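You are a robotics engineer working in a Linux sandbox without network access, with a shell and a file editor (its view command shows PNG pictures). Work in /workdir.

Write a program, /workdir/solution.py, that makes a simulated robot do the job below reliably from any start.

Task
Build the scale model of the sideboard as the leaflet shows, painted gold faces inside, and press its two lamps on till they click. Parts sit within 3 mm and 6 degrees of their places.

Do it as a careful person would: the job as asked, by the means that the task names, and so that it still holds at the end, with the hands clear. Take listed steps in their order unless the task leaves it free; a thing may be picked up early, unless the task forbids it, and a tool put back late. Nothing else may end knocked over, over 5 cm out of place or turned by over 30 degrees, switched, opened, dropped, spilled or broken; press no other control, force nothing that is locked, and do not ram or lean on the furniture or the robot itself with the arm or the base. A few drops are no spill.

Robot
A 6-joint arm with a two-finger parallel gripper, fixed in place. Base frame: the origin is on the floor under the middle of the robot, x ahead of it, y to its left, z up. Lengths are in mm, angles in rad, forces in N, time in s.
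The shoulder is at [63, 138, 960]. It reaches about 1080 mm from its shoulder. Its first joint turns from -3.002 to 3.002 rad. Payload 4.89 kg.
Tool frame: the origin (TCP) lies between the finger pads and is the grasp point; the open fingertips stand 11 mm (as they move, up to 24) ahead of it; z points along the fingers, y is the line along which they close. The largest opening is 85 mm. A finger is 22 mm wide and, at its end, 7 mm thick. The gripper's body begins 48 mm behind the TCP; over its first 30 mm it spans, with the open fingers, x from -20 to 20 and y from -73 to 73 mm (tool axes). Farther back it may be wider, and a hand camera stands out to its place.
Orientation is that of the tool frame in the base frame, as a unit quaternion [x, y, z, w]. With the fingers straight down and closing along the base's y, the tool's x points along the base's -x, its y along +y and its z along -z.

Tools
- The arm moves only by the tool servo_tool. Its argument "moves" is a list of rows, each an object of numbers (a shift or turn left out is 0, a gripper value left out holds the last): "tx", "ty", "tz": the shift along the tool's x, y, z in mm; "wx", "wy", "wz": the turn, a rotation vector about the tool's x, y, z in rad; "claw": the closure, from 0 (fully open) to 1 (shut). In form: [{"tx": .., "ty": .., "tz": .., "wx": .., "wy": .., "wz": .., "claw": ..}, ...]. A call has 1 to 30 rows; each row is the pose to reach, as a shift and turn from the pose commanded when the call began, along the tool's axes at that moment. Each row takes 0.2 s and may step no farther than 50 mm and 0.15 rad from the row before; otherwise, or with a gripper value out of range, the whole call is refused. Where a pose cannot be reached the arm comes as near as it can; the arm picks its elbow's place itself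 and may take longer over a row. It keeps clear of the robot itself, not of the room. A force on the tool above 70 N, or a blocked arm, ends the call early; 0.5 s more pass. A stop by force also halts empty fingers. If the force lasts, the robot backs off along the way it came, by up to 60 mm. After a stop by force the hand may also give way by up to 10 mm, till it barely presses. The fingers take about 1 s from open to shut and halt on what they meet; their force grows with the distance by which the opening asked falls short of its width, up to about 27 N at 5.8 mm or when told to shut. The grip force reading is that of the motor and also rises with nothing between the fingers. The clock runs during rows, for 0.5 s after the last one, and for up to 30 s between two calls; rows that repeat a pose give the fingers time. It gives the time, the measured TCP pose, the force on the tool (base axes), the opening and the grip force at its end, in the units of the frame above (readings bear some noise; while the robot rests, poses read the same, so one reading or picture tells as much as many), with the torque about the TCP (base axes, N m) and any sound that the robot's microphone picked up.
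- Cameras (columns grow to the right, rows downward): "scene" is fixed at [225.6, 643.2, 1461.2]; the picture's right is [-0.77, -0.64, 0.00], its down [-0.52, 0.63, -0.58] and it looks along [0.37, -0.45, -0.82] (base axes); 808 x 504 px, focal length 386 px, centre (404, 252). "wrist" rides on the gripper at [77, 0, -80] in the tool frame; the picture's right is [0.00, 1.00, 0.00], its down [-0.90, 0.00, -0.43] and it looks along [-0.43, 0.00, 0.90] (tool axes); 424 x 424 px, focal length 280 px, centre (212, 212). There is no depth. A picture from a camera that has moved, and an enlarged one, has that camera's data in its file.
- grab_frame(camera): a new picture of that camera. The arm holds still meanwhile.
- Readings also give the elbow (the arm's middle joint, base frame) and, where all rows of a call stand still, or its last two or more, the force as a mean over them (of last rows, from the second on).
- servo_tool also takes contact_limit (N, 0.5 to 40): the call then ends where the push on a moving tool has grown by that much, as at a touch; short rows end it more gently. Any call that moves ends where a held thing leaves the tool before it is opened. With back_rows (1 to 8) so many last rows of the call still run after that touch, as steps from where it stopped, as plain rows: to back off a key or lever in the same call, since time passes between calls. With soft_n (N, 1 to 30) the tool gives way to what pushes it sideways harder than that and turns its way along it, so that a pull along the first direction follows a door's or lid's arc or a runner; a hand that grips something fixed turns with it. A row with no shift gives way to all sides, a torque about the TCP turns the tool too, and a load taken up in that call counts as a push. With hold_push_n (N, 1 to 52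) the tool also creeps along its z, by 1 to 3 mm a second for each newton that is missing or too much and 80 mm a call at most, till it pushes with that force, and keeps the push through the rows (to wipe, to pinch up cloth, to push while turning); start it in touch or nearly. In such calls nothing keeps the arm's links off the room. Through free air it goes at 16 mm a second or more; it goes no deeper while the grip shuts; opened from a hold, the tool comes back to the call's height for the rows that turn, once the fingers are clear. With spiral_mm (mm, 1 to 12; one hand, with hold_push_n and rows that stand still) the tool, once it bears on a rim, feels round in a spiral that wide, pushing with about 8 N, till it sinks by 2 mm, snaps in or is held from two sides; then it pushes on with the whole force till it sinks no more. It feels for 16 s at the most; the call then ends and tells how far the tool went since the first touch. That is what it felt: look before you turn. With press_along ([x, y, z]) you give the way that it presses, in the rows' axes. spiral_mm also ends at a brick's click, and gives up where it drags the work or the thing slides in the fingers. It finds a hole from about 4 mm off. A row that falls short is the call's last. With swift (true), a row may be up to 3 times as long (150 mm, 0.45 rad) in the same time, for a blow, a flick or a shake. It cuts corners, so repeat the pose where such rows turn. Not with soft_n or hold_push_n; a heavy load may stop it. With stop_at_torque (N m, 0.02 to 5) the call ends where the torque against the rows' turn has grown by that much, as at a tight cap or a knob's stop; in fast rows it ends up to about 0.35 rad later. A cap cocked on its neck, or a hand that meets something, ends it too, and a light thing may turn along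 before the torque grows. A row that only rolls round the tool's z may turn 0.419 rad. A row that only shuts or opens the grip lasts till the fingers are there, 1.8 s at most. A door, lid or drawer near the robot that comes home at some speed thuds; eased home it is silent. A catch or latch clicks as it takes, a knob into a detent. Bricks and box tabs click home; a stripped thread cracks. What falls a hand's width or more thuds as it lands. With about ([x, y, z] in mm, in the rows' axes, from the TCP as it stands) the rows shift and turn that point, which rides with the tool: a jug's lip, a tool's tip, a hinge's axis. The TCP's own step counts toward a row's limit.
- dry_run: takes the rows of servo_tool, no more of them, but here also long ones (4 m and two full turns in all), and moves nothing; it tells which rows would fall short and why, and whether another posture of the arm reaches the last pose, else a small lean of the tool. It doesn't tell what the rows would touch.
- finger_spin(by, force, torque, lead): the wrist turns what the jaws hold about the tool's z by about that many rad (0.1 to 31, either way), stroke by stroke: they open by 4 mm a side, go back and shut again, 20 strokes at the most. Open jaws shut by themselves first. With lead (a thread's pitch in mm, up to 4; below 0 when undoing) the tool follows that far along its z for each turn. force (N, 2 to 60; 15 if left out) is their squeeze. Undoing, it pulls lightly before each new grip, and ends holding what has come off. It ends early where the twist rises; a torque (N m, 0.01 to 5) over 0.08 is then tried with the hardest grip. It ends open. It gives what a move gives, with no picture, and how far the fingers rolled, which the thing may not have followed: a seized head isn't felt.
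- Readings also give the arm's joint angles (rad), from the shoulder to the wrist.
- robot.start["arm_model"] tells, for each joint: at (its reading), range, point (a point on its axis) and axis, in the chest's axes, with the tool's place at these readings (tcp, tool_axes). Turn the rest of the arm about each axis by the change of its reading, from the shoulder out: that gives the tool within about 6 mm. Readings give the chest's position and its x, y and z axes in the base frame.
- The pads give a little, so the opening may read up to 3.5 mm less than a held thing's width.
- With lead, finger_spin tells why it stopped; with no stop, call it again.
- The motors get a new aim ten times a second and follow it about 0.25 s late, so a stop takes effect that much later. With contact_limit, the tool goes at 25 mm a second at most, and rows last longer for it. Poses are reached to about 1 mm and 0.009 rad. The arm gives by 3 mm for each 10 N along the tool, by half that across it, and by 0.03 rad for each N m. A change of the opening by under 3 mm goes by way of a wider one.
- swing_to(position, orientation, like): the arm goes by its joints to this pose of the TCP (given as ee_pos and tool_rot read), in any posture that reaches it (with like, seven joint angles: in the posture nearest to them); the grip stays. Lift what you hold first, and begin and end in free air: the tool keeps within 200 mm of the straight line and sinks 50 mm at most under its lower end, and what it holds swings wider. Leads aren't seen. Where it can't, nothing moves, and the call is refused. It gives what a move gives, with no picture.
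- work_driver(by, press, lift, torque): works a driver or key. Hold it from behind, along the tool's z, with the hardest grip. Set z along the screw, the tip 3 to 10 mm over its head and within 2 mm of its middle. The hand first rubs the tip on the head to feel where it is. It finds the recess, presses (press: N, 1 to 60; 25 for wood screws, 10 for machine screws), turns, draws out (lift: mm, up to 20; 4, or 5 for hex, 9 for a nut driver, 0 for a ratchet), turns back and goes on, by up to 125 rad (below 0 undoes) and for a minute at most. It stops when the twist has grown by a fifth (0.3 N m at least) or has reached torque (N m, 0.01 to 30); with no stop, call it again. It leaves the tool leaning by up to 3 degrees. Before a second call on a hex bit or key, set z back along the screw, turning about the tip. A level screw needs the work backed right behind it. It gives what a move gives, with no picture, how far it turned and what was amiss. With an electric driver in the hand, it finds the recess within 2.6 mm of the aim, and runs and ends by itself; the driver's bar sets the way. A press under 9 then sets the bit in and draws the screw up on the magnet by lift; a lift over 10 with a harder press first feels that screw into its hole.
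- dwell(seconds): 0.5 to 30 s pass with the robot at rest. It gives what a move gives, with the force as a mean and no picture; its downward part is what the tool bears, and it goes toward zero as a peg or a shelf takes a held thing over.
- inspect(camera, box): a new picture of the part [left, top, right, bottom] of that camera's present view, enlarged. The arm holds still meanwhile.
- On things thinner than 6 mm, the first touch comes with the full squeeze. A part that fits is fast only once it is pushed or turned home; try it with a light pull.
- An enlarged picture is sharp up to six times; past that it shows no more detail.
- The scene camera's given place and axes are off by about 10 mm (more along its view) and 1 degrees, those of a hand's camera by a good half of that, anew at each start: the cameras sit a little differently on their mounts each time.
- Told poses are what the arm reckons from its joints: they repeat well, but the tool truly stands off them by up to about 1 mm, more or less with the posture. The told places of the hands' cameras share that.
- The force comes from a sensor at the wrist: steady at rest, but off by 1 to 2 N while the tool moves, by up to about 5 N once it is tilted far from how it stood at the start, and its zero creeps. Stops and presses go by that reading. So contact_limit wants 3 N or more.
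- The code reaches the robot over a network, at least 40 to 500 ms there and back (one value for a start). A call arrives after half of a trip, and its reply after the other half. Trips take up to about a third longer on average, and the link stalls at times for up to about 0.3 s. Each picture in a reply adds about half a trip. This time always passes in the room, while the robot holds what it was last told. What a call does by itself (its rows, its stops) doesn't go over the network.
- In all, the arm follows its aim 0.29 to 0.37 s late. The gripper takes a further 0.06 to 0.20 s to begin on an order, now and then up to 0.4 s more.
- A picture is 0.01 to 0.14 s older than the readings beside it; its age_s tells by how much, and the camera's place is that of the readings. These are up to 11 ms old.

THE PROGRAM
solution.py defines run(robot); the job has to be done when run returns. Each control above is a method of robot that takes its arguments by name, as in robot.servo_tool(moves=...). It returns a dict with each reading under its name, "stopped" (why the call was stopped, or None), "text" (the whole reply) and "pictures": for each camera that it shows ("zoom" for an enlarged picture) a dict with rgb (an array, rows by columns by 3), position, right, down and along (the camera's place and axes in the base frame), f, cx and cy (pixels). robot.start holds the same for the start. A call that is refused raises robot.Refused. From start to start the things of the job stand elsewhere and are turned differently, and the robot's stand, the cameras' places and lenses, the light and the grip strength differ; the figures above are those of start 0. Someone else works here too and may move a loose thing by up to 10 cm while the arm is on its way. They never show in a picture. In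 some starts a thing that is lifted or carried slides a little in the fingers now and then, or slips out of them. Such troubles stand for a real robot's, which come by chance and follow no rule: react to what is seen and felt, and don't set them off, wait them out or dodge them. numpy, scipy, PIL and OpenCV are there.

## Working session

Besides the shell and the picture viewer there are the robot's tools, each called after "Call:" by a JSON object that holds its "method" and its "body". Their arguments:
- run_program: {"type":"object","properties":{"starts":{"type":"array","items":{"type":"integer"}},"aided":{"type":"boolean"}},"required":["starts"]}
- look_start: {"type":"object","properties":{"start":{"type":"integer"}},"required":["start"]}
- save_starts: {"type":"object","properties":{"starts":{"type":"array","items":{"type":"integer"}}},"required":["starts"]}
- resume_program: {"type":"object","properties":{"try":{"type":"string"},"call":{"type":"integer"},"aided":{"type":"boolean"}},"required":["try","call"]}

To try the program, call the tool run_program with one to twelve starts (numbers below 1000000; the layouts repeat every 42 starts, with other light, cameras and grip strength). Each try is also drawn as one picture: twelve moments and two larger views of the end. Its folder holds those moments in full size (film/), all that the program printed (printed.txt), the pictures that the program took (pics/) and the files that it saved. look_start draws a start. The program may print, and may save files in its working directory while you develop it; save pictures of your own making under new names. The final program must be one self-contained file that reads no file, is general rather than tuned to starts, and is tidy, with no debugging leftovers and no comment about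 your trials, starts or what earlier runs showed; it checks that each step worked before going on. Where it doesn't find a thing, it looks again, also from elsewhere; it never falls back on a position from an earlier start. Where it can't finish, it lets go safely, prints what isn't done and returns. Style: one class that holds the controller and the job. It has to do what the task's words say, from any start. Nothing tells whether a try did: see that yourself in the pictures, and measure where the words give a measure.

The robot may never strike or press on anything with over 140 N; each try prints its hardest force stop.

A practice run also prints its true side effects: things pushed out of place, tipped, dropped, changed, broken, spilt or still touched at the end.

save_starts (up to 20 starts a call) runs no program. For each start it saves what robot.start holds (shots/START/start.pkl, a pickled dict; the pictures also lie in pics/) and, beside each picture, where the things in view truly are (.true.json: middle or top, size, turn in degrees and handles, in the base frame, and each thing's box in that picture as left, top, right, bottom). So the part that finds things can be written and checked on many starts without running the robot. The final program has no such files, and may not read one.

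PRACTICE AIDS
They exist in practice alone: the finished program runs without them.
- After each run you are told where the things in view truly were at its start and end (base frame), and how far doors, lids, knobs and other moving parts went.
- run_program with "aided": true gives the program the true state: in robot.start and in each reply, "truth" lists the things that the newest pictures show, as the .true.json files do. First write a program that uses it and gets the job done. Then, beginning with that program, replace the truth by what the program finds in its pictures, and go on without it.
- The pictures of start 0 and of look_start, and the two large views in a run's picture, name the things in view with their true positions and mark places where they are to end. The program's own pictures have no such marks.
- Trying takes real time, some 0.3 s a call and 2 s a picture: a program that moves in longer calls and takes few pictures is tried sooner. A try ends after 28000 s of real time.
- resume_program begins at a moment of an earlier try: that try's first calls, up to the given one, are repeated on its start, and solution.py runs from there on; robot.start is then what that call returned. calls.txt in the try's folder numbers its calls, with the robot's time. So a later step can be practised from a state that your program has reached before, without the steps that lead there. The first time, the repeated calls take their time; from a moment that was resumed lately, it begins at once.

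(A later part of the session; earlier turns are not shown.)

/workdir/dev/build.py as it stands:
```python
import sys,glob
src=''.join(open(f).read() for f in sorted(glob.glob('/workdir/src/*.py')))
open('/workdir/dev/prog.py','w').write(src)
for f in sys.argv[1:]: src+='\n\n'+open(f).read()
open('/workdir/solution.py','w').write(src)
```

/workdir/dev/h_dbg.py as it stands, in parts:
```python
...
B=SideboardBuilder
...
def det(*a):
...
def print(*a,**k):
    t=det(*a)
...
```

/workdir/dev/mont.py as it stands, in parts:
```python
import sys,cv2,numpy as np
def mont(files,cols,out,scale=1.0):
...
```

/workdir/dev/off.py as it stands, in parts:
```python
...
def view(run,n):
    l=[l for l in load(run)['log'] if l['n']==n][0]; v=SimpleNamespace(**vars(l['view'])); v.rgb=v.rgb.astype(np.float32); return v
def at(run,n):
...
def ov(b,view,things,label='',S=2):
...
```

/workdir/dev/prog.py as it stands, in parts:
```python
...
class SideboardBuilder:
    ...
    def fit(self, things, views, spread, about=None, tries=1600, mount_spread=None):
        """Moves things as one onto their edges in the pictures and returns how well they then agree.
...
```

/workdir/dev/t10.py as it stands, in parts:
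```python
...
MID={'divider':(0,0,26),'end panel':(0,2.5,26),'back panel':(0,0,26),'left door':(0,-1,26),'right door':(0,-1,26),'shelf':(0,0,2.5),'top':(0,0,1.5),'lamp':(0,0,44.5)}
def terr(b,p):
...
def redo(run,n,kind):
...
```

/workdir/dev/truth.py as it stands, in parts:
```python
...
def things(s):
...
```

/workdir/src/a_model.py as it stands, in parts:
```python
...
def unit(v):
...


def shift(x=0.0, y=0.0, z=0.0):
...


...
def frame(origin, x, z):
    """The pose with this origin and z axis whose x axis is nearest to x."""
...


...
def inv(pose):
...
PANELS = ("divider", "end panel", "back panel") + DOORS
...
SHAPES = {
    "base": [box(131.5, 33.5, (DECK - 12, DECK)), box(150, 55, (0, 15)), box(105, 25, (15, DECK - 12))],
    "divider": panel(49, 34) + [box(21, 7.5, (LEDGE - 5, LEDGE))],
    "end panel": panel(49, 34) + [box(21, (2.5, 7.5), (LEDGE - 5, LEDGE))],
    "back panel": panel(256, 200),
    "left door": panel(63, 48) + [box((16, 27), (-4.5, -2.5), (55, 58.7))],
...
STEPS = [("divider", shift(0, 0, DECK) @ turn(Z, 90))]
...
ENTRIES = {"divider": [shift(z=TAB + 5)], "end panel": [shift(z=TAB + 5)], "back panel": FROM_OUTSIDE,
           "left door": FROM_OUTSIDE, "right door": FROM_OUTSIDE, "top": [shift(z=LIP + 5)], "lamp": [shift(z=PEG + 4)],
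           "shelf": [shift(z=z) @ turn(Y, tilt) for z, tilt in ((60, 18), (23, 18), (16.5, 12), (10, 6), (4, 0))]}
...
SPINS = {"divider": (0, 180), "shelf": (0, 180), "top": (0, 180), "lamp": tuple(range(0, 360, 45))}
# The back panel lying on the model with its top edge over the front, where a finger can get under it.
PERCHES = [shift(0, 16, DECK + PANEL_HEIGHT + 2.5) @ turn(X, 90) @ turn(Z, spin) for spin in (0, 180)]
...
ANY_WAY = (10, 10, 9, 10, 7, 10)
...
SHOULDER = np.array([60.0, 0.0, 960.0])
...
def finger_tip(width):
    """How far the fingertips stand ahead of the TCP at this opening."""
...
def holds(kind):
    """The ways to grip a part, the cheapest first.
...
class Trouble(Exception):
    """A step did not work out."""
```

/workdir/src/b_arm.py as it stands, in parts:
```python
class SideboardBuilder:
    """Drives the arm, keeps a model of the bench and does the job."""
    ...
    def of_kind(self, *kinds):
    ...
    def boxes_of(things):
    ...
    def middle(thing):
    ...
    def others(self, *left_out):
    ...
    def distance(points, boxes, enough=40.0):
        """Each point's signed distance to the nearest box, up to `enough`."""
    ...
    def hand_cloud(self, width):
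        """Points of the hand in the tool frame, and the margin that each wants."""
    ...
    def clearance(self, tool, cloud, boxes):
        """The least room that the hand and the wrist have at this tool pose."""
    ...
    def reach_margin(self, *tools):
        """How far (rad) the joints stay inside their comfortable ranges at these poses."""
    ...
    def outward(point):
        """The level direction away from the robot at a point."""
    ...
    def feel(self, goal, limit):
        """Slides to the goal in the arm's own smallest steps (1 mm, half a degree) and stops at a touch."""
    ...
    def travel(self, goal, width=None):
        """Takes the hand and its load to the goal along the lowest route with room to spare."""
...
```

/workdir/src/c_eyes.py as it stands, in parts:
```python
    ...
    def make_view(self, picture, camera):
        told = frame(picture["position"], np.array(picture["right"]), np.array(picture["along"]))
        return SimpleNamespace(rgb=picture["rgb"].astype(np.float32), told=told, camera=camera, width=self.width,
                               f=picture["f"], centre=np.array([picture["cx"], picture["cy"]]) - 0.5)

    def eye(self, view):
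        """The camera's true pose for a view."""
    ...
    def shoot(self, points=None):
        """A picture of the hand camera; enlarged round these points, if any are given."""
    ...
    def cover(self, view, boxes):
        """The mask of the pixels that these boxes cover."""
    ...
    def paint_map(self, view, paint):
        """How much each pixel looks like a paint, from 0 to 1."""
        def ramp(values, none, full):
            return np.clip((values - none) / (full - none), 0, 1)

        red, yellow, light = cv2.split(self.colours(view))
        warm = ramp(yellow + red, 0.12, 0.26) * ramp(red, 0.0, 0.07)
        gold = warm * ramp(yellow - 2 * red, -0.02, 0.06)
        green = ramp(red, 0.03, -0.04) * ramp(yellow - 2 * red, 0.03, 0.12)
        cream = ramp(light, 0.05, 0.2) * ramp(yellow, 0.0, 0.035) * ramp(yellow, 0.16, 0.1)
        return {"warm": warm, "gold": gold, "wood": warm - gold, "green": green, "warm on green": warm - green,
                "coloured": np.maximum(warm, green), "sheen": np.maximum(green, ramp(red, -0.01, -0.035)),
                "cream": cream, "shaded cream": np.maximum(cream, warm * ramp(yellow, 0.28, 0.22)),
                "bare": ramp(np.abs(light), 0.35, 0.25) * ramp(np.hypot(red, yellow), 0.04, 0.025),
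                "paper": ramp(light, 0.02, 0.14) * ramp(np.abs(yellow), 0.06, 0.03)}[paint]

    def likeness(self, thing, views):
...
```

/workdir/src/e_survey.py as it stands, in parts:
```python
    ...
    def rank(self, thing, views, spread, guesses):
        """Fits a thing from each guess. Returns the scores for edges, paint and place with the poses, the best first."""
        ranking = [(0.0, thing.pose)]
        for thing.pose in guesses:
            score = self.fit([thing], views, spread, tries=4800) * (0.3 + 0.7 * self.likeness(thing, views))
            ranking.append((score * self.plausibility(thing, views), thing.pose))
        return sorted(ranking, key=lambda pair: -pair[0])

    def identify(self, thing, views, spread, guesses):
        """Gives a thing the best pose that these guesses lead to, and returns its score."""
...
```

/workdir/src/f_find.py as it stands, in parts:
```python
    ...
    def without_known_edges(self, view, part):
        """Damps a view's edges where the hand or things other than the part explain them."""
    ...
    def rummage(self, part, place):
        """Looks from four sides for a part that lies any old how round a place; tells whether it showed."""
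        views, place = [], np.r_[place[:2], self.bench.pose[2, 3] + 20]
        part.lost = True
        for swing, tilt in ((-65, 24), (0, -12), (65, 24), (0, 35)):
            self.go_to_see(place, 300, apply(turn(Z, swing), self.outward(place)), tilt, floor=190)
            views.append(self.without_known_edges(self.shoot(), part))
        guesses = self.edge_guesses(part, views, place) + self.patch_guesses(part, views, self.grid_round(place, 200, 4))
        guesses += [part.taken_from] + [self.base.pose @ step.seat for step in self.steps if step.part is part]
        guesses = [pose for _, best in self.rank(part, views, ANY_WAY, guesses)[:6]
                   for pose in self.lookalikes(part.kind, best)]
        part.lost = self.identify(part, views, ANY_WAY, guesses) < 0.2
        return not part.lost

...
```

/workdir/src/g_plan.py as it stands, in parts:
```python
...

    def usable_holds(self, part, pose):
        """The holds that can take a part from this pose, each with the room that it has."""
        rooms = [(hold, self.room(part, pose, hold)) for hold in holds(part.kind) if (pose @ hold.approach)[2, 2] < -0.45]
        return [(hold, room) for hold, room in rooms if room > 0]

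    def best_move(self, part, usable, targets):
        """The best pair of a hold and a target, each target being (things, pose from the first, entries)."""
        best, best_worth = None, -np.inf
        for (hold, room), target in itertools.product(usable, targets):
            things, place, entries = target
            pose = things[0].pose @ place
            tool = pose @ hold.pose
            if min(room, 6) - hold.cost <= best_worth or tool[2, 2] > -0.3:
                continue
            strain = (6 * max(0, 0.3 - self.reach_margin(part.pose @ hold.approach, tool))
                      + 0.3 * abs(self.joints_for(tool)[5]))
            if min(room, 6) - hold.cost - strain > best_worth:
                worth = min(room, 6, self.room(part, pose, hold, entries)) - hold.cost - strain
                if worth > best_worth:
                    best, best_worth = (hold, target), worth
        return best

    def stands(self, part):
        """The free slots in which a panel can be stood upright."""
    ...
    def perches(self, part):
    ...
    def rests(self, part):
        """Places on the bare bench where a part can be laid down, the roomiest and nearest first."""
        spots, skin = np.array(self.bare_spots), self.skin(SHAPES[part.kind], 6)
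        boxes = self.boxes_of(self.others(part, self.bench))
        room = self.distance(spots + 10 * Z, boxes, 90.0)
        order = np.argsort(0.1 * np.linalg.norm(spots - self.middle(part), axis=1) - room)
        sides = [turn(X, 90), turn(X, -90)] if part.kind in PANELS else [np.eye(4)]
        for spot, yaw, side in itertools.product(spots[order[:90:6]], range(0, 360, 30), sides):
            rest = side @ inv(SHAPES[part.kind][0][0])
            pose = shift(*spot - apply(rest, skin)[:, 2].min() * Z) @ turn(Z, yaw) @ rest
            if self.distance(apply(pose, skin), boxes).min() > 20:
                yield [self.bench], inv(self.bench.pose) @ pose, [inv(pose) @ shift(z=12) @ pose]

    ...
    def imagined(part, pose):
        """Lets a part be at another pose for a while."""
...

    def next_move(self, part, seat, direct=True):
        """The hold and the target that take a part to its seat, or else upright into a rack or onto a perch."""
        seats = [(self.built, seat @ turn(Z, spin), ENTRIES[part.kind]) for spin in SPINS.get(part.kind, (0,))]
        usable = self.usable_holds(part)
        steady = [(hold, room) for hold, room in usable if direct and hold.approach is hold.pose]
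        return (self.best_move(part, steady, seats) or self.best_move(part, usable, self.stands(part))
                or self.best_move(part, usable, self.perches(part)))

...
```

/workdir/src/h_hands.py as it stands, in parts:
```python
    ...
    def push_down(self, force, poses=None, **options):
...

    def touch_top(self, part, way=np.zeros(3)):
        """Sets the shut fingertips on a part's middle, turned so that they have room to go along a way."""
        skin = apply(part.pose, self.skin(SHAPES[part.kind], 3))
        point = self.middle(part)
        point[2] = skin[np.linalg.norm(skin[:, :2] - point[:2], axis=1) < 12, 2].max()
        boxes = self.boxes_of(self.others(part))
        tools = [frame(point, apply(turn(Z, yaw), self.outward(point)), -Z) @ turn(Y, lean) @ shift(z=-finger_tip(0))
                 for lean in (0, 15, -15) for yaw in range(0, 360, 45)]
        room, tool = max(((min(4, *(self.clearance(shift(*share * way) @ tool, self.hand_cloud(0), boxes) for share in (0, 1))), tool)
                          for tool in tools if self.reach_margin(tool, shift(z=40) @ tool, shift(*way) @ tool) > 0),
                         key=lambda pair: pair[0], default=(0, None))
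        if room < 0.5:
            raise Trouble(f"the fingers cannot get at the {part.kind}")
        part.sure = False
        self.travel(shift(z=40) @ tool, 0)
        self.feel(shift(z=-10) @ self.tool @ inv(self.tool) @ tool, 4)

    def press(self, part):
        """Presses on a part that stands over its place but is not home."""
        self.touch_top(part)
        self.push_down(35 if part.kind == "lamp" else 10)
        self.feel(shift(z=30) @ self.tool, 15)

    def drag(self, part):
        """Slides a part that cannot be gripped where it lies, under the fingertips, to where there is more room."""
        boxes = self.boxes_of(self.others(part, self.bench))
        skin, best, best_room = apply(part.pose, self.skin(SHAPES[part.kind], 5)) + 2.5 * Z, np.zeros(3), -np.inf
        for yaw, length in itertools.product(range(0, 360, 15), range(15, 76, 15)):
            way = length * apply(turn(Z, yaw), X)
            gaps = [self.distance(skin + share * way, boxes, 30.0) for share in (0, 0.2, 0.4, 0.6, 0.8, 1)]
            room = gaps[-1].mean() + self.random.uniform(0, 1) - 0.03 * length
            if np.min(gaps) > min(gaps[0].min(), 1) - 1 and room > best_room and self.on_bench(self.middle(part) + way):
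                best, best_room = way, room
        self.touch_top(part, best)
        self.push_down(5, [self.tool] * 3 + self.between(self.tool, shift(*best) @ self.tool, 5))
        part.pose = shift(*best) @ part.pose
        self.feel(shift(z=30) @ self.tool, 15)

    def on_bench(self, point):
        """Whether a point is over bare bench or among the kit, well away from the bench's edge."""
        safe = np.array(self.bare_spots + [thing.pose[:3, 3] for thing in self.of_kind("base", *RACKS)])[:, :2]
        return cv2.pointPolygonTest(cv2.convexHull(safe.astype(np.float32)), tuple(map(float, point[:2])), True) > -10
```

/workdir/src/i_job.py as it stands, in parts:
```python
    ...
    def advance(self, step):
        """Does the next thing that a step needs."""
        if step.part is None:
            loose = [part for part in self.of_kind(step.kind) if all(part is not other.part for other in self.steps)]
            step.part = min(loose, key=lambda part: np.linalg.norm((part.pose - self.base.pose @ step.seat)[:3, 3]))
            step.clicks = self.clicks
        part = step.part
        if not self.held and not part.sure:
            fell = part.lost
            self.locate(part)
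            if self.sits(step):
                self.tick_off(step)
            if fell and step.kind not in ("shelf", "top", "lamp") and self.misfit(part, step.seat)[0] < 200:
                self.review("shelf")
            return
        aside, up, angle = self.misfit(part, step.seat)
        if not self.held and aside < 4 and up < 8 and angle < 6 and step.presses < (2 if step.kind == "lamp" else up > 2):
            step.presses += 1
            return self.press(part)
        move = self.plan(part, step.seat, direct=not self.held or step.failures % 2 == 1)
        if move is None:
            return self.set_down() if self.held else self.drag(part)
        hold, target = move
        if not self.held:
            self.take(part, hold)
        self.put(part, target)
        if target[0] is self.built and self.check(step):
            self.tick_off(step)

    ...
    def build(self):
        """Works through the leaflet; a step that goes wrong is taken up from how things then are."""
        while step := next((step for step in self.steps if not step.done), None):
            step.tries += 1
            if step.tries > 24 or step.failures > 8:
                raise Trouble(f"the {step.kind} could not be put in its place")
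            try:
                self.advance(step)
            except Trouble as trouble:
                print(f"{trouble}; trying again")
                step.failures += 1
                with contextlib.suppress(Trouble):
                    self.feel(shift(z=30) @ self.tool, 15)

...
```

```bash
cd /workdir; cat > dev/ed.py <<'E'
def sub(p,old,new):
    s=open(p).read(); assert old in s,(p,old[:60]); open(p,'w').write(s.replace(old,new))
def between(p,a,b,new):
    s=open(p).read(); i=s.index(a); j=s.index(b,i) if b else len(s); open(p,'w').write(s[:i]+new+s[j:])
E
python3 - <<'E'
import sys; sys.path.insert(0,'dev')
from ed import *
between('src/g_plan.py','    def next_move(',None,'''    def next_move(self, part, seat, usable, direct=True):
        """The hold and the target that take a part to its seat, or else upright into a rack or onto a perch."""
        seats = [(self.built, seat @ turn(Z, spin), ENTRIES[part.kind]) for spin in SPINS.get(part.kind, (0,))]
        steady = [(hold, room) for hold, room in usable if direct and hold.approach is hold.pose]
        return (self.best_move(part, steady, seats) or self.best_move(part, usable, self.stands(part))
                or self.best_move(part, usable, self.perches(part)))

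    def plan(self, part, seat, direct=True):
        """The next move for a part; if need be, first to a place on the bench from which there is one."""
        usable = [(self.hold, 6)] if self.held else self.usable_holds(part)
        move = self.next_move(part, seat, usable, direct)
        if move or not usable:
            return move
        moves = filter(None, (self.best_move(part, usable, [target]) for target in self.rests(part)))
        for hold, target in itertools.islice(moves, 60):
            with self.imagined(part, self.bench.pose @ target[1]):
                if self.next_move(part, seat, self.usable_holds(part)):
                    return hold, target
        return None

''')
between('src/g_plan.py','    def usable_holds(','    def best_move','''    def usable_holds(self, part):
        """The holds that can take a part from where it is, each with the room that it has."""
        rooms = [(hold, self.room(part, part.pose, hold)) for hold in holds(part.kind)
                 if (part.pose @ hold.approach)[2, 2] < -0.45]
        return [(hold, room) for hold, room in rooms if room > 0]

''')
between('src/g_plan.py','        spots, skin = np.array(self.bare_spots)','            rest = side @','''        places, skin = np.array(self.bare_spots), self.skin(SHAPES[part.kind], 6)
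        boxes = self.boxes_of(self.others(part, self.bench))
        stretch = np.abs(np.linalg.norm((places - SHOULDER)[:, :2], axis=1) - 600)
        costs = (0.1 * np.linalg.norm(places - self.middle(part), axis=1) + 0.3 * np.maximum(stretch - 120, 0)
                 - self.distance(places + 10 * Z, boxes, 90.0))
        sides = [turn(X, 90), turn(X, -90)] if part.kind in PANELS else [np.eye(4)]
        for spot, yaw, side in itertools.product(places[np.argsort(costs)[:90:6]], range(0, 360, 30), sides):
''')
between('src/h_hands.py','    def touch_top(','    def on_bench','''    def touch_top(self, part, way=np.zeros(3)):
        """Sets the shut fingertips on a part, a little behind its middle and with room to go along a way."""
        skin = apply(part.pose, self.skin(SHAPES[part.kind], 3))
        point = self.middle(part) - way / 5
        point[2] = skin[np.linalg.norm(skin[:, :2] - point[:2], axis=1) < 13, 2].max()
        boxes, cloud = self.boxes_of(self.others(part)), self.hand_cloud(0)
        best, best_room = None, 0.5
        for lean, yaw in itertools.product((0, 15, -15), range(0, 360, 45)):
            tool = frame(point, apply(turn(Z, yaw), self.outward(point)), -Z) @ turn(Y, lean) @ shift(z=-finger_tip(0))
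            tools = [tool, shift(z=40) @ tool, shift(*way) @ tool]
            room = min(4, *(self.clearance(probe, cloud, boxes) for probe in tools))
            if room > best_room and self.reach_margin(*tools) > 0:
                best, best_room = tool, room
        part.sure = False
        if best is None:
            part.dead_ends.append(self.middle(part))
            part.lost = True
            raise Trouble(f"the fingers cannot get at the {part.kind}")
        self.travel(shift(z=40) @ best, 0)
        self.feel(shift(z=-10) @ best, 4)

    def press(self, part):
        """Presses on a part that stands over its place but is not home."""
        self.touch_top(part)
        self.push_down(35 if part.kind == "lamp" else 10)
        self.feel(shift(z=30) @ self.tool, 15)

    def drag(self, part, seat):
        """Slides a part that cannot be gripped where it lies, under the fingertips, towards where it can be."""
        boxes = self.boxes_of(self.others(part, self.bench))
        skin = apply(part.pose, self.skin(SHAPES[part.kind], 5)) + 2.5 * Z
        tightest, ways = min(self.distance(skin, boxes).min(), 1) - 1, []
        for heading in (apply(turn(Z, yaw), X) for yaw in range(0, 360, 20)):
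            ways += itertools.takewhile(
                lambda way: self.distance(skin + way, boxes).min() > tightest and self.on_bench(self.middle(part) + way),
                (length * heading for length in range(10, 131, 10)))

        def helps(way):
            with self.imagined(part, shift(*way) @ part.pose):
                return self.plan(part, seat) is not None

        ways.sort(key=lambda way: 0.15 * np.linalg.norm(way) - self.distance(skin + way, boxes).mean())
        way = next(filter(helps, ways[:45:3]), ways[0] if ways else X)
        way = unit(way) * min(np.linalg.norm(way), 45)
        self.touch_top(part, way)
        self.push_down(6)
        self.push_down(6, self.between(self.tool, shift(*way) @ self.tool, 3))
        part.pose = shift(*0.6 * way) @ part.pose
        self.feel(shift(z=30) @ self.tool, 15)

''')
sub('src/i_job.py','self.drag(part)','self.drag(part, step.seat)')
sub('src/i_job.py','step.tries > 24 or step.failures > 8','step.tries > 45 or step.failures > 12')
E
python3 dev/build.py
cat > dev/t11.py <<'E'
# Monte Carlo: is there a plan for a divider lying anywhere
import sys,time; sys.path.insert(0,'/workdir/dev')
from off import *
from collections import Counter
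b,v=at('022_start7',18); rng=np.random.default_rng(int(sys.argv[1])); p=b.of_kind('divider')[0]
rel=[inv(b.base.pose)@t.pose for t in b.things]; B0=b.base.pose.copy(); sp=apply(inv(B0),np.array(b.bare_spots)); C=Counter()
bases=[(640,414),(569,343),(640,484),(499,484),(605,237),(569,484),(675,449),(534,520),(640,343),(534,378),(605,520)]
for i in range(int(sys.argv[2])):
    Bp=B0.copy(); Bp[:2,3]=bases[rng.integers(len(bases))]
    for t,r in zip(b.things[1:],rel[1:]): t.pose=Bp@r
    b.bare_spots=list(apply(Bp,sp))
    while True:
        u,w,yaw=rng.uniform(0,425),rng.uniform(-175,205),rng.uniform(0,360)
        p.pose=Bp@shift(u,w,7.6)@turn(Z,yaw)@turn(X,98)@shift(z=-26)
        if b.distance(apply(p.pose,b.skin(SHAPES['divider'],4)),b.boxes_of(b.others(p,b.bench))).min()>3 and np.linalg.norm(p.pose[:2,3])<930: break
    t=time.time(); m=b.plan(p,STEPS[0][1]); k=None if m is None else m[1][0][0].kind; C[k]+=1
    if m is None: print(Bp[:2,3],round(u),round(w),round(yaw),'r',round(np.linalg.norm(p.pose[:2,3])),'usable',len(b.usable_holds(p)),'%.0fs'%(time.time()-t),flush=True)
print(C)
E
python3 dev/t11.py 0 100 > /tmp/o1 & python3 dev/t10.py '022_start8' | tail -4; wait; cat /tmp/o1
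```

```text
[605. 237.] 166 111 158 r 800 usable 4 1s
[605. 237.] 266 -146 277 r 714 usable 10 2s
[675. 449.] 151 -92 261 r 776 usable 0 2s
[675. 449.] 281 -136 94 r 777 usable 11 2s
[640. 343.] 85 194 110 r 921 usable 2 1s
[569. 343.] 51 185 250 r 854 usable 1 1s
[640. 343.] 198 -166 160 r 644 usable 11 3s
Counter({'base': 63, 'bench': 30, None: 7})Traceback (most recent call last):
  File "/workdir/dev/t10.py", line 24, in <module>
    t=time.time(); b,p,vs,sc=redo(run,n,kind)
                             ~~~~^^^^^^^^^^^^
  File "/workdir/dev/t10.py", line 21, in redo
    b.identify=ident; b.rummage(p,place); return b,p,vs,sc
                      ~~~~~~~~~^^^^^^^^^
  File "/workdir/dev/prog.py", line 1151, in rummage
    views.append(self.without_known_edges(self.shoot(), part))
                                          ~~~~~~~~~~^^
  File "/workdir/dev/t10.py", line 18, in <lambda>
    it=iter(vs); b.go_to_see=lambda *a,**k:None; b.shoot=lambda *a:next(it)
                                                                   ~~~~^^^^
StopIteration
```

```bash
cd /workdir; sed -i 's/it=iter(vs); b.go_to_see/it=iter(vs+vs[:1]); b.go_to_see/' dev/t10.py; cat > /tmp/a.py <<'E'
import sys,time; sys.path.insert(0,'/workdir/dev')
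from off import *
b,v=at('022_start7',18); p=b.of_kind('divider')[0]
rel=[inv(b.base.pose)@t.pose for t in b.things]; B0=b.base.pose.copy(); sp=apply(inv(B0),np.array(b.bare_spots))
for base,u,w,yaw in (((605,237),166,111,158),((605,237),266,-146,277),((675,449),281,-136,94),((640,343),198,-166,160),((640,343),85,194,110)):
    Bp=B0.copy(); Bp[:2,3]=base
    for t,r in zip(b.things[1:],rel[1:]): t.pose=Bp@r
    b.bare_spots=list(apply(Bp,sp))
    p.pose=Bp@shift(u,w,7.6)@turn(Z,yaw)@turn(X,98)@shift(z=-26)
    us=b.usable_holds(p); print([(int(h.width),round((p.pose@h.pose)[2,2],2)) for h,r in us])
    rs=list(b.rests(p)); ms=[m for m in (b.best_move(p,us,[t]) for t in rs) if m]; print(len(rs),len(ms))
    ok=[]
    for h,t in ms:
        with b.imagined(p,b.bench.pose@t[1]): u2=b.usable_holds(p); ok.append((len(u2),b.next_move(p,STEPS[0][1],u2) is not None))
    print(ok[:12],sum(o[1] for o in ok))
E
python3 /tmp/a.py
```

```text
[(72, np.float64(-1.0)), (72, np.float64(-1.0)), (72, np.float64(-0.97)), (72, np.float64(-0.97))]
360 0
[] 0
[(72, np.float64(-1.0)), (72, np.float64(-1.0)), (72, np.float64(-0.97)), (72, np.float64(-0.97)), (72, np.float64(-0.97)), (72, np.float64(-0.97)), (72, np.float64(-0.82)), (72, np.float64(-0.82)), (72, np.float64(-0.82)), (72, np.float64(-0.82))]
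360 0
[] 0
[(72, np.float64(-1.0)), (72, np.float64(-1.0)), (72, np.float64(-0.97)), (72, np.float64(-0.97)), (72, np.float64(-0.97)), (72, np.float64(-0.97)), (72, np.float64(-0.82)), (72, np.float64(-0.82)), (72, np.float64(-0.82)), (72, np.float64(-0.82)), (72, np.float64(-0.57))]
346 0
[] 0
[(72, np.float64(-1.0)), (72, np.float64(-1.0)), (72, np.float64(-0.97)), (72, np.float64(-0.97)), (72, np.float64(-0.97)), (72, np.float64(-0.97)), (72, np.float64(-0.82)), (72, np.float64(-0.82)), (72, np.float64(-0.82)), (72, np.float64(-0.82)), (72, np.float64(-0.57))]
348 0
[] 0
[(72, np.float64(-1.0)), (72, np.float64(-0.97))]
332 0
[] 0
```

```bash
cd /workdir; python3 - <<'E'
import sys; sys.path.insert(0,'dev')
from ed import *
sub('src/g_plan.py','''        sides = [turn(X, 90), turn(X, -90)] if part.kind in PANELS else [np.eye(4)]
''','''        sides = [turn(X, tilt) for tilt in LYING_TILTS.get(part.kind, (0,))]
''')
sub('src/a_model.py','''# The back panel lying on the model''','''# How far (degrees) a panel is tipped from upright when it lies on one face or the other; a ledge props it up.
LYING_TILTS = {kind: (90, -90) for kind in PANELS} | {"divider": (98, -98), "end panel": (90, -98)}
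# The back panel lying on the model''')
E
python3 dev/build.py; python3 dev/t11.py 0 150 > /tmp/o1 & python3 dev/t10.py '022_start8' | tail -4; wait; cat /tmp/o1
```

```text
022_start8 110 shelf old 0.71 new 0.69 lk 1.00 pl 1.00 err 2.0 tilt 175/5 20s
022_start8 118 shelf old 0.76 new 0.72 lk 1.00 pl 1.00 err 1.3 tilt 10/11 20s
022_start8 146 left door old 0.71 new 0.70 lk 1.00 pl 1.00 err 1.6 tilt 88/88 30s
022_start8 182 left door old 0.58 new 0.38 lk 0.99 pl 0.99 err 63.6 tilt 0/72 29s
[675. 449.] 151 -92 261 r 776 usable 0 3s
Counter({'base': 102, 'bench': 47, None: 1})
```

```bash
cd /workdir; cat > /tmp/a.py <<'E'
import sys; sys.path.insert(0,'/workdir/dev')
from t10 import *
from mont import mont
run,n,kind='022_start8',182,'left door'
_r=SideboardBuilder.rank
def rank(b,p,v,s,g):
    r=_r(b,p,v,s,g); c=np.array([492,433,790.]); print([(round(s,2),int(np.linalg.norm(apply(q,MID[kind])-c))) for s,q in r[:12]]); return r
SideboardBuilder.rank=rank
b,p,vs,sc=redo(run,n,kind); print(sc,terr(b,p))
mont([ov(b,v,[p]) for v in vs],3,'/tmp/m.png',0.5)
E
python3 /tmp/a.py | sed 's/np.float64//g'
```

```text
[(0.27, 1), ((0.27), 128), ((0.26), 103), ((0.23), 127), (0.23, 94), (0.19, 115), ((0.19), 116), ((0.19), 106), ((0.19), 110), ((0.17), 124), ((0.17), 213), ((0.17), 127)]
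[((0.38), 89), ((0.3), 89), ((0.29), 98), ((0.27), 130), ((0.26), 95), ((0.24), 133), ((0.22), 134), (0.2, 113), ((0.19), 130), ((0.17), 116), ((0.16), 105), ((0.15), 88)]
[(0.3751099713441839)] err 63.6 tilt 0/72
```

View /tmp/m.png

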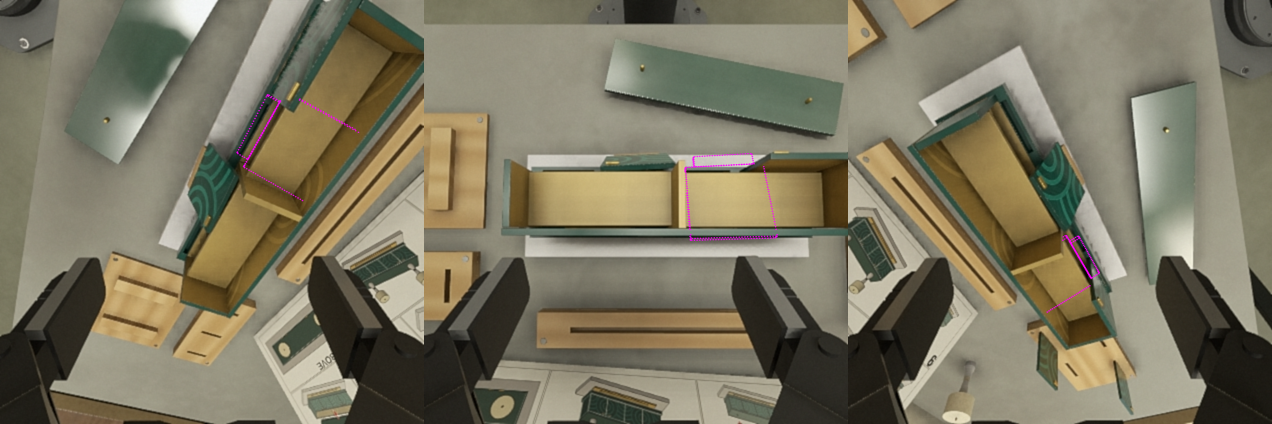

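```bash
cd /workdir; python3 - <<'E'
import sys; sys.path.insert(0,'dev')
from ed import *
sub('src/c_eyes.py','''centre=np.array([picture["cx"], picture["cy"]]) - 0.5)''','''centre=np.array([picture["cx"], picture["cy"]]) - 0.5, novelty=1.0)''')
sub('src/c_eyes.py','''        return {"warm": warm, "gold": gold, "wood": warm - gold, "green": green, "warm on green": warm - green,
                "coloured": np.maximum(warm, green), "sheen": np.maximum(green, ramp(red, -0.01, -0.035)),
                "cream": cream, "shaded cream": np.maximum(cream, warm * ramp(yellow, 0.28, 0.22)),
                "bare": ramp(np.abs(light), 0.35, 0.25) * ramp(np.hypot(red, yellow), 0.04, 0.025),
                "paper": ramp(light, 0.02, 0.14) * ramp(np.abs(yellow), 0.06, 0.03)}[paint]
''','''        maps = {"warm": warm, "gold": gold, "wood": warm - gold, "green": green, "warm on green": warm - green,
                "coloured": np.maximum(warm, green), "sheen": np.maximum(green, ramp(red, -0.01, -0.035)),
                "cream": cream, "shaded cream": np.maximum(cream, warm * ramp(yellow, 0.28, 0.22)),
                "bare": ramp(np.abs(light), 0.35, 0.25) * ramp(np.hypot(red, yellow), 0.04, 0.025),
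                "paper": ramp(light, 0.02, 0.14) * ramp(np.abs(yellow), 0.06, 0.03)}
        return maps[paint] * view.novelty
''')
sub('src/e_survey.py','''        for thing.pose in guesses:
            score = self.fit([thing], views, spread, tries=4800)''','''        for thing.pose, tries in itertools.product(guesses, (0, 4800)):
            score = self.fit([thing], views, spread, tries=tries)''')
sub('src/f_find.py','''        part.lost = self.identify(part, views, ANY_WAY, guesses) < 0.2''','''        part.lost = self.identify(part, views, ANY_WAY, guesses) < 0.18''')
sub('src/f_find.py','''            views.append(self.without_known_edges(self.shoot(), part))
''','''            views.append(self.without_known_edges(self.shoot(), part))
            coloured = self.boxes_of(self.others(part, self.bench, self.base)) + self.boxes_of([self.base])[:1]
            views[-1].novelty = 1 - np.float32(0.5) * self.cover(views[-1], coloured)
''')
sub('dev/off.py','v.rgb=v.rgb.astype(np.float32); return v','v.rgb=v.rgb.astype(np.float32); v.novelty=1.0; return v')
E
python3 dev/build.py; python3 dev/t10.py '022_start9' > /tmp/o1 & python3 dev/t10.py '022_start8'; wait; cat /tmp/o1
```

```text
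022_start8 31 divider old 0.68 new 0.65 lk 0.97 pl 1.00 err 1.4 tilt 98/97 35s
022_start8 74 shelf old 0.74 new 0.69 lk 1.00 pl 1.00 err 2.7 tilt 159/17 27s
022_start8 81 shelf old 0.70 new 0.67 lk 0.98 pl 1.00 err 1.2 tilt 161/18 27s
022_start8 88 shelf old 0.67 new 0.62 lk 0.94 pl 1.00 err 1.0 tilt 167/12 27s
022_start8 95 shelf old 0.73 new 0.67 lk 0.93 pl 1.00 err 1.7 tilt 174/4 27s
022_start8 102 shelf old 0.73 new 0.71 lk 0.98 pl 1.00 err 2.3 tilt 175/3 28s
022_start8 110 shelf old 0.71 new 0.70 lk 0.99 pl 1.00 err 2.0 tilt 175/5 27s
022_start8 118 shelf old 0.76 new 0.71 lk 0.98 pl 1.00 err 1.3 tilt 10/11 27s
022_start8 146 left door old 0.71 new 0.70 lk 1.00 pl 1.00 err 1.6 tilt 88/88 41s
022_start8 182 left door old 0.58 new 0.28 lk 0.60 pl 1.00 err 1.1 tilt 22/23 37s
022_start9 32 end panel old 0.69 new 0.71 lk 0.99 pl 1.00 err 1.8 tilt 97/98 39s
022_start9 54 end panel old 0.47 new 0.34 lk 0.50 pl 1.00 err 1.0 tilt 90/88 38s
022_start9 88 shelf old 0.84 new 0.56 lk 0.52 pl 1.00 err 1.6 tilt 0/1 26s
022_start9 95 shelf old 0.74 new 0.49 lk 0.50 pl 1.00 err 1.9 tilt 0/1 27s
022_start9 102 shelf old 0.76 new 0.57 lk 0.64 pl 1.00 err 2.1 tilt 0/1 27s
022_start9 109 shelf old 0.74 new 0.58 lk 0.71 pl 1.00 err 1.2 tilt 0/1 27s
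022_start9 117 shelf old 0.79 new 0.61 lk 0.71 pl 1.00 err 1.6 tilt 0/1 27s
022_start9 143 left door old 0.66 new 0.62 lk 0.88 pl 1.00 err 1.3 tilt 105/105 42s
022_start9 179 left door old 0.62 new 0.52 lk 0.79 pl 1.00 err 1.0 tilt 90/91 42s
022_start9 234 lamp old 0.61 new 0.77 lk 0.88 pl 1.00 err 1.3 tilt 0/0 27s
```

```bash
cd /workdir; python3 - <<'E'
import sys; sys.path.insert(0,'dev')
from ed import *
between('dev/h_dbg.py','_ident=B.identify','def judge','''_rank=B.rank
def rank(b,thing,views,spread,guesses):
    r=_rank(b,thing,views,spread,guesses); b.best=r[0][0]
    if thing.kind in MID: det('   id',thing.kind,[round(float(x[0]),2) for x in r[:4]])
    return r
B.rank=rank
''')
E
python3 dev/build.py dev/h_dbg.py; time python3 dev/replay.py 020_start5 28; tail -22 /tmp/rep/detail.txt | cut -c1-130
```

```text
 shelf [244.5 -40.3 14.5 -90.1 0.5] True
 shelf [335.4 -39.7 13.6 -90. 0.2] True
 top [ 34.8 -141.1 8.8 5. 0.1] False
 lamp [-418.7 161. 0.3 90.1 0.3] True
 lamp [-293.2 -46.5 0.6 89.9 0.2] False
 divider [433.1 12.2 2.2 -116.4 88.] False
 id divider [0.75, 0.75, 0.53, 0.53]
 study v18 divider True 0.75 [432. 11.3 7.3 -116.5 88.2] true-est [0.2 -0.3 1.2] tilt 88/88
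divider #41 ((49.0), ([0. , 18.9, 26.4]), (-0.86), 5.5, 'base')
 pre v19 0.65 [432. 11.3 7.3 -116.4 88.2]
 pre v20 0.52 [432. 11.1 7.3 -116.3 88.2]
 grasp v21 #49 0.49 [-0.4 0.3 0.2] true-est [0.1 -0.3 1.7] tilt 87/88
 grasp v22 #52 0.58 [0.3 1. 3.6] true-est [0.3 -0.2 0.4] tilt 1/4
 base v23 0.78 [0.3 -0.1 0.]
 grasp v24 #55 0.62 [0.2 1.2 3.6] true-est [0.2 0.1 -0.1] tilt 3/0
 grasp v25 #57 0.60 [0.1 1.2 3.5] true-est [0.1 -0.1 0.1] tilt 2/0
 grasp v26 #59 0.61 [0.1 1.3 3.5] true-est [0.2 0.4 0.6] tilt 2/0
 home divider #60 True [-0.9 -0.6 -0.8 -0.1 -0.1 -0.2]
 base v27 0.9 [-0.1 0. 0.]
 seated divider v27 True [0.9, 0.72] [0.5 -0.4 0.5] true-est [-0.1 0.3 0.3] tilt 0/1 t 0
end panel #65 (5, ([0. , 0. , 64.4]), (-1.0), 0.0, 'base')
 pre v28 0.72 [229.6 84.5 15.9 89.6 0.1]
real	0m38.151s
user	0m37.690s
sys	0m0.559s
```

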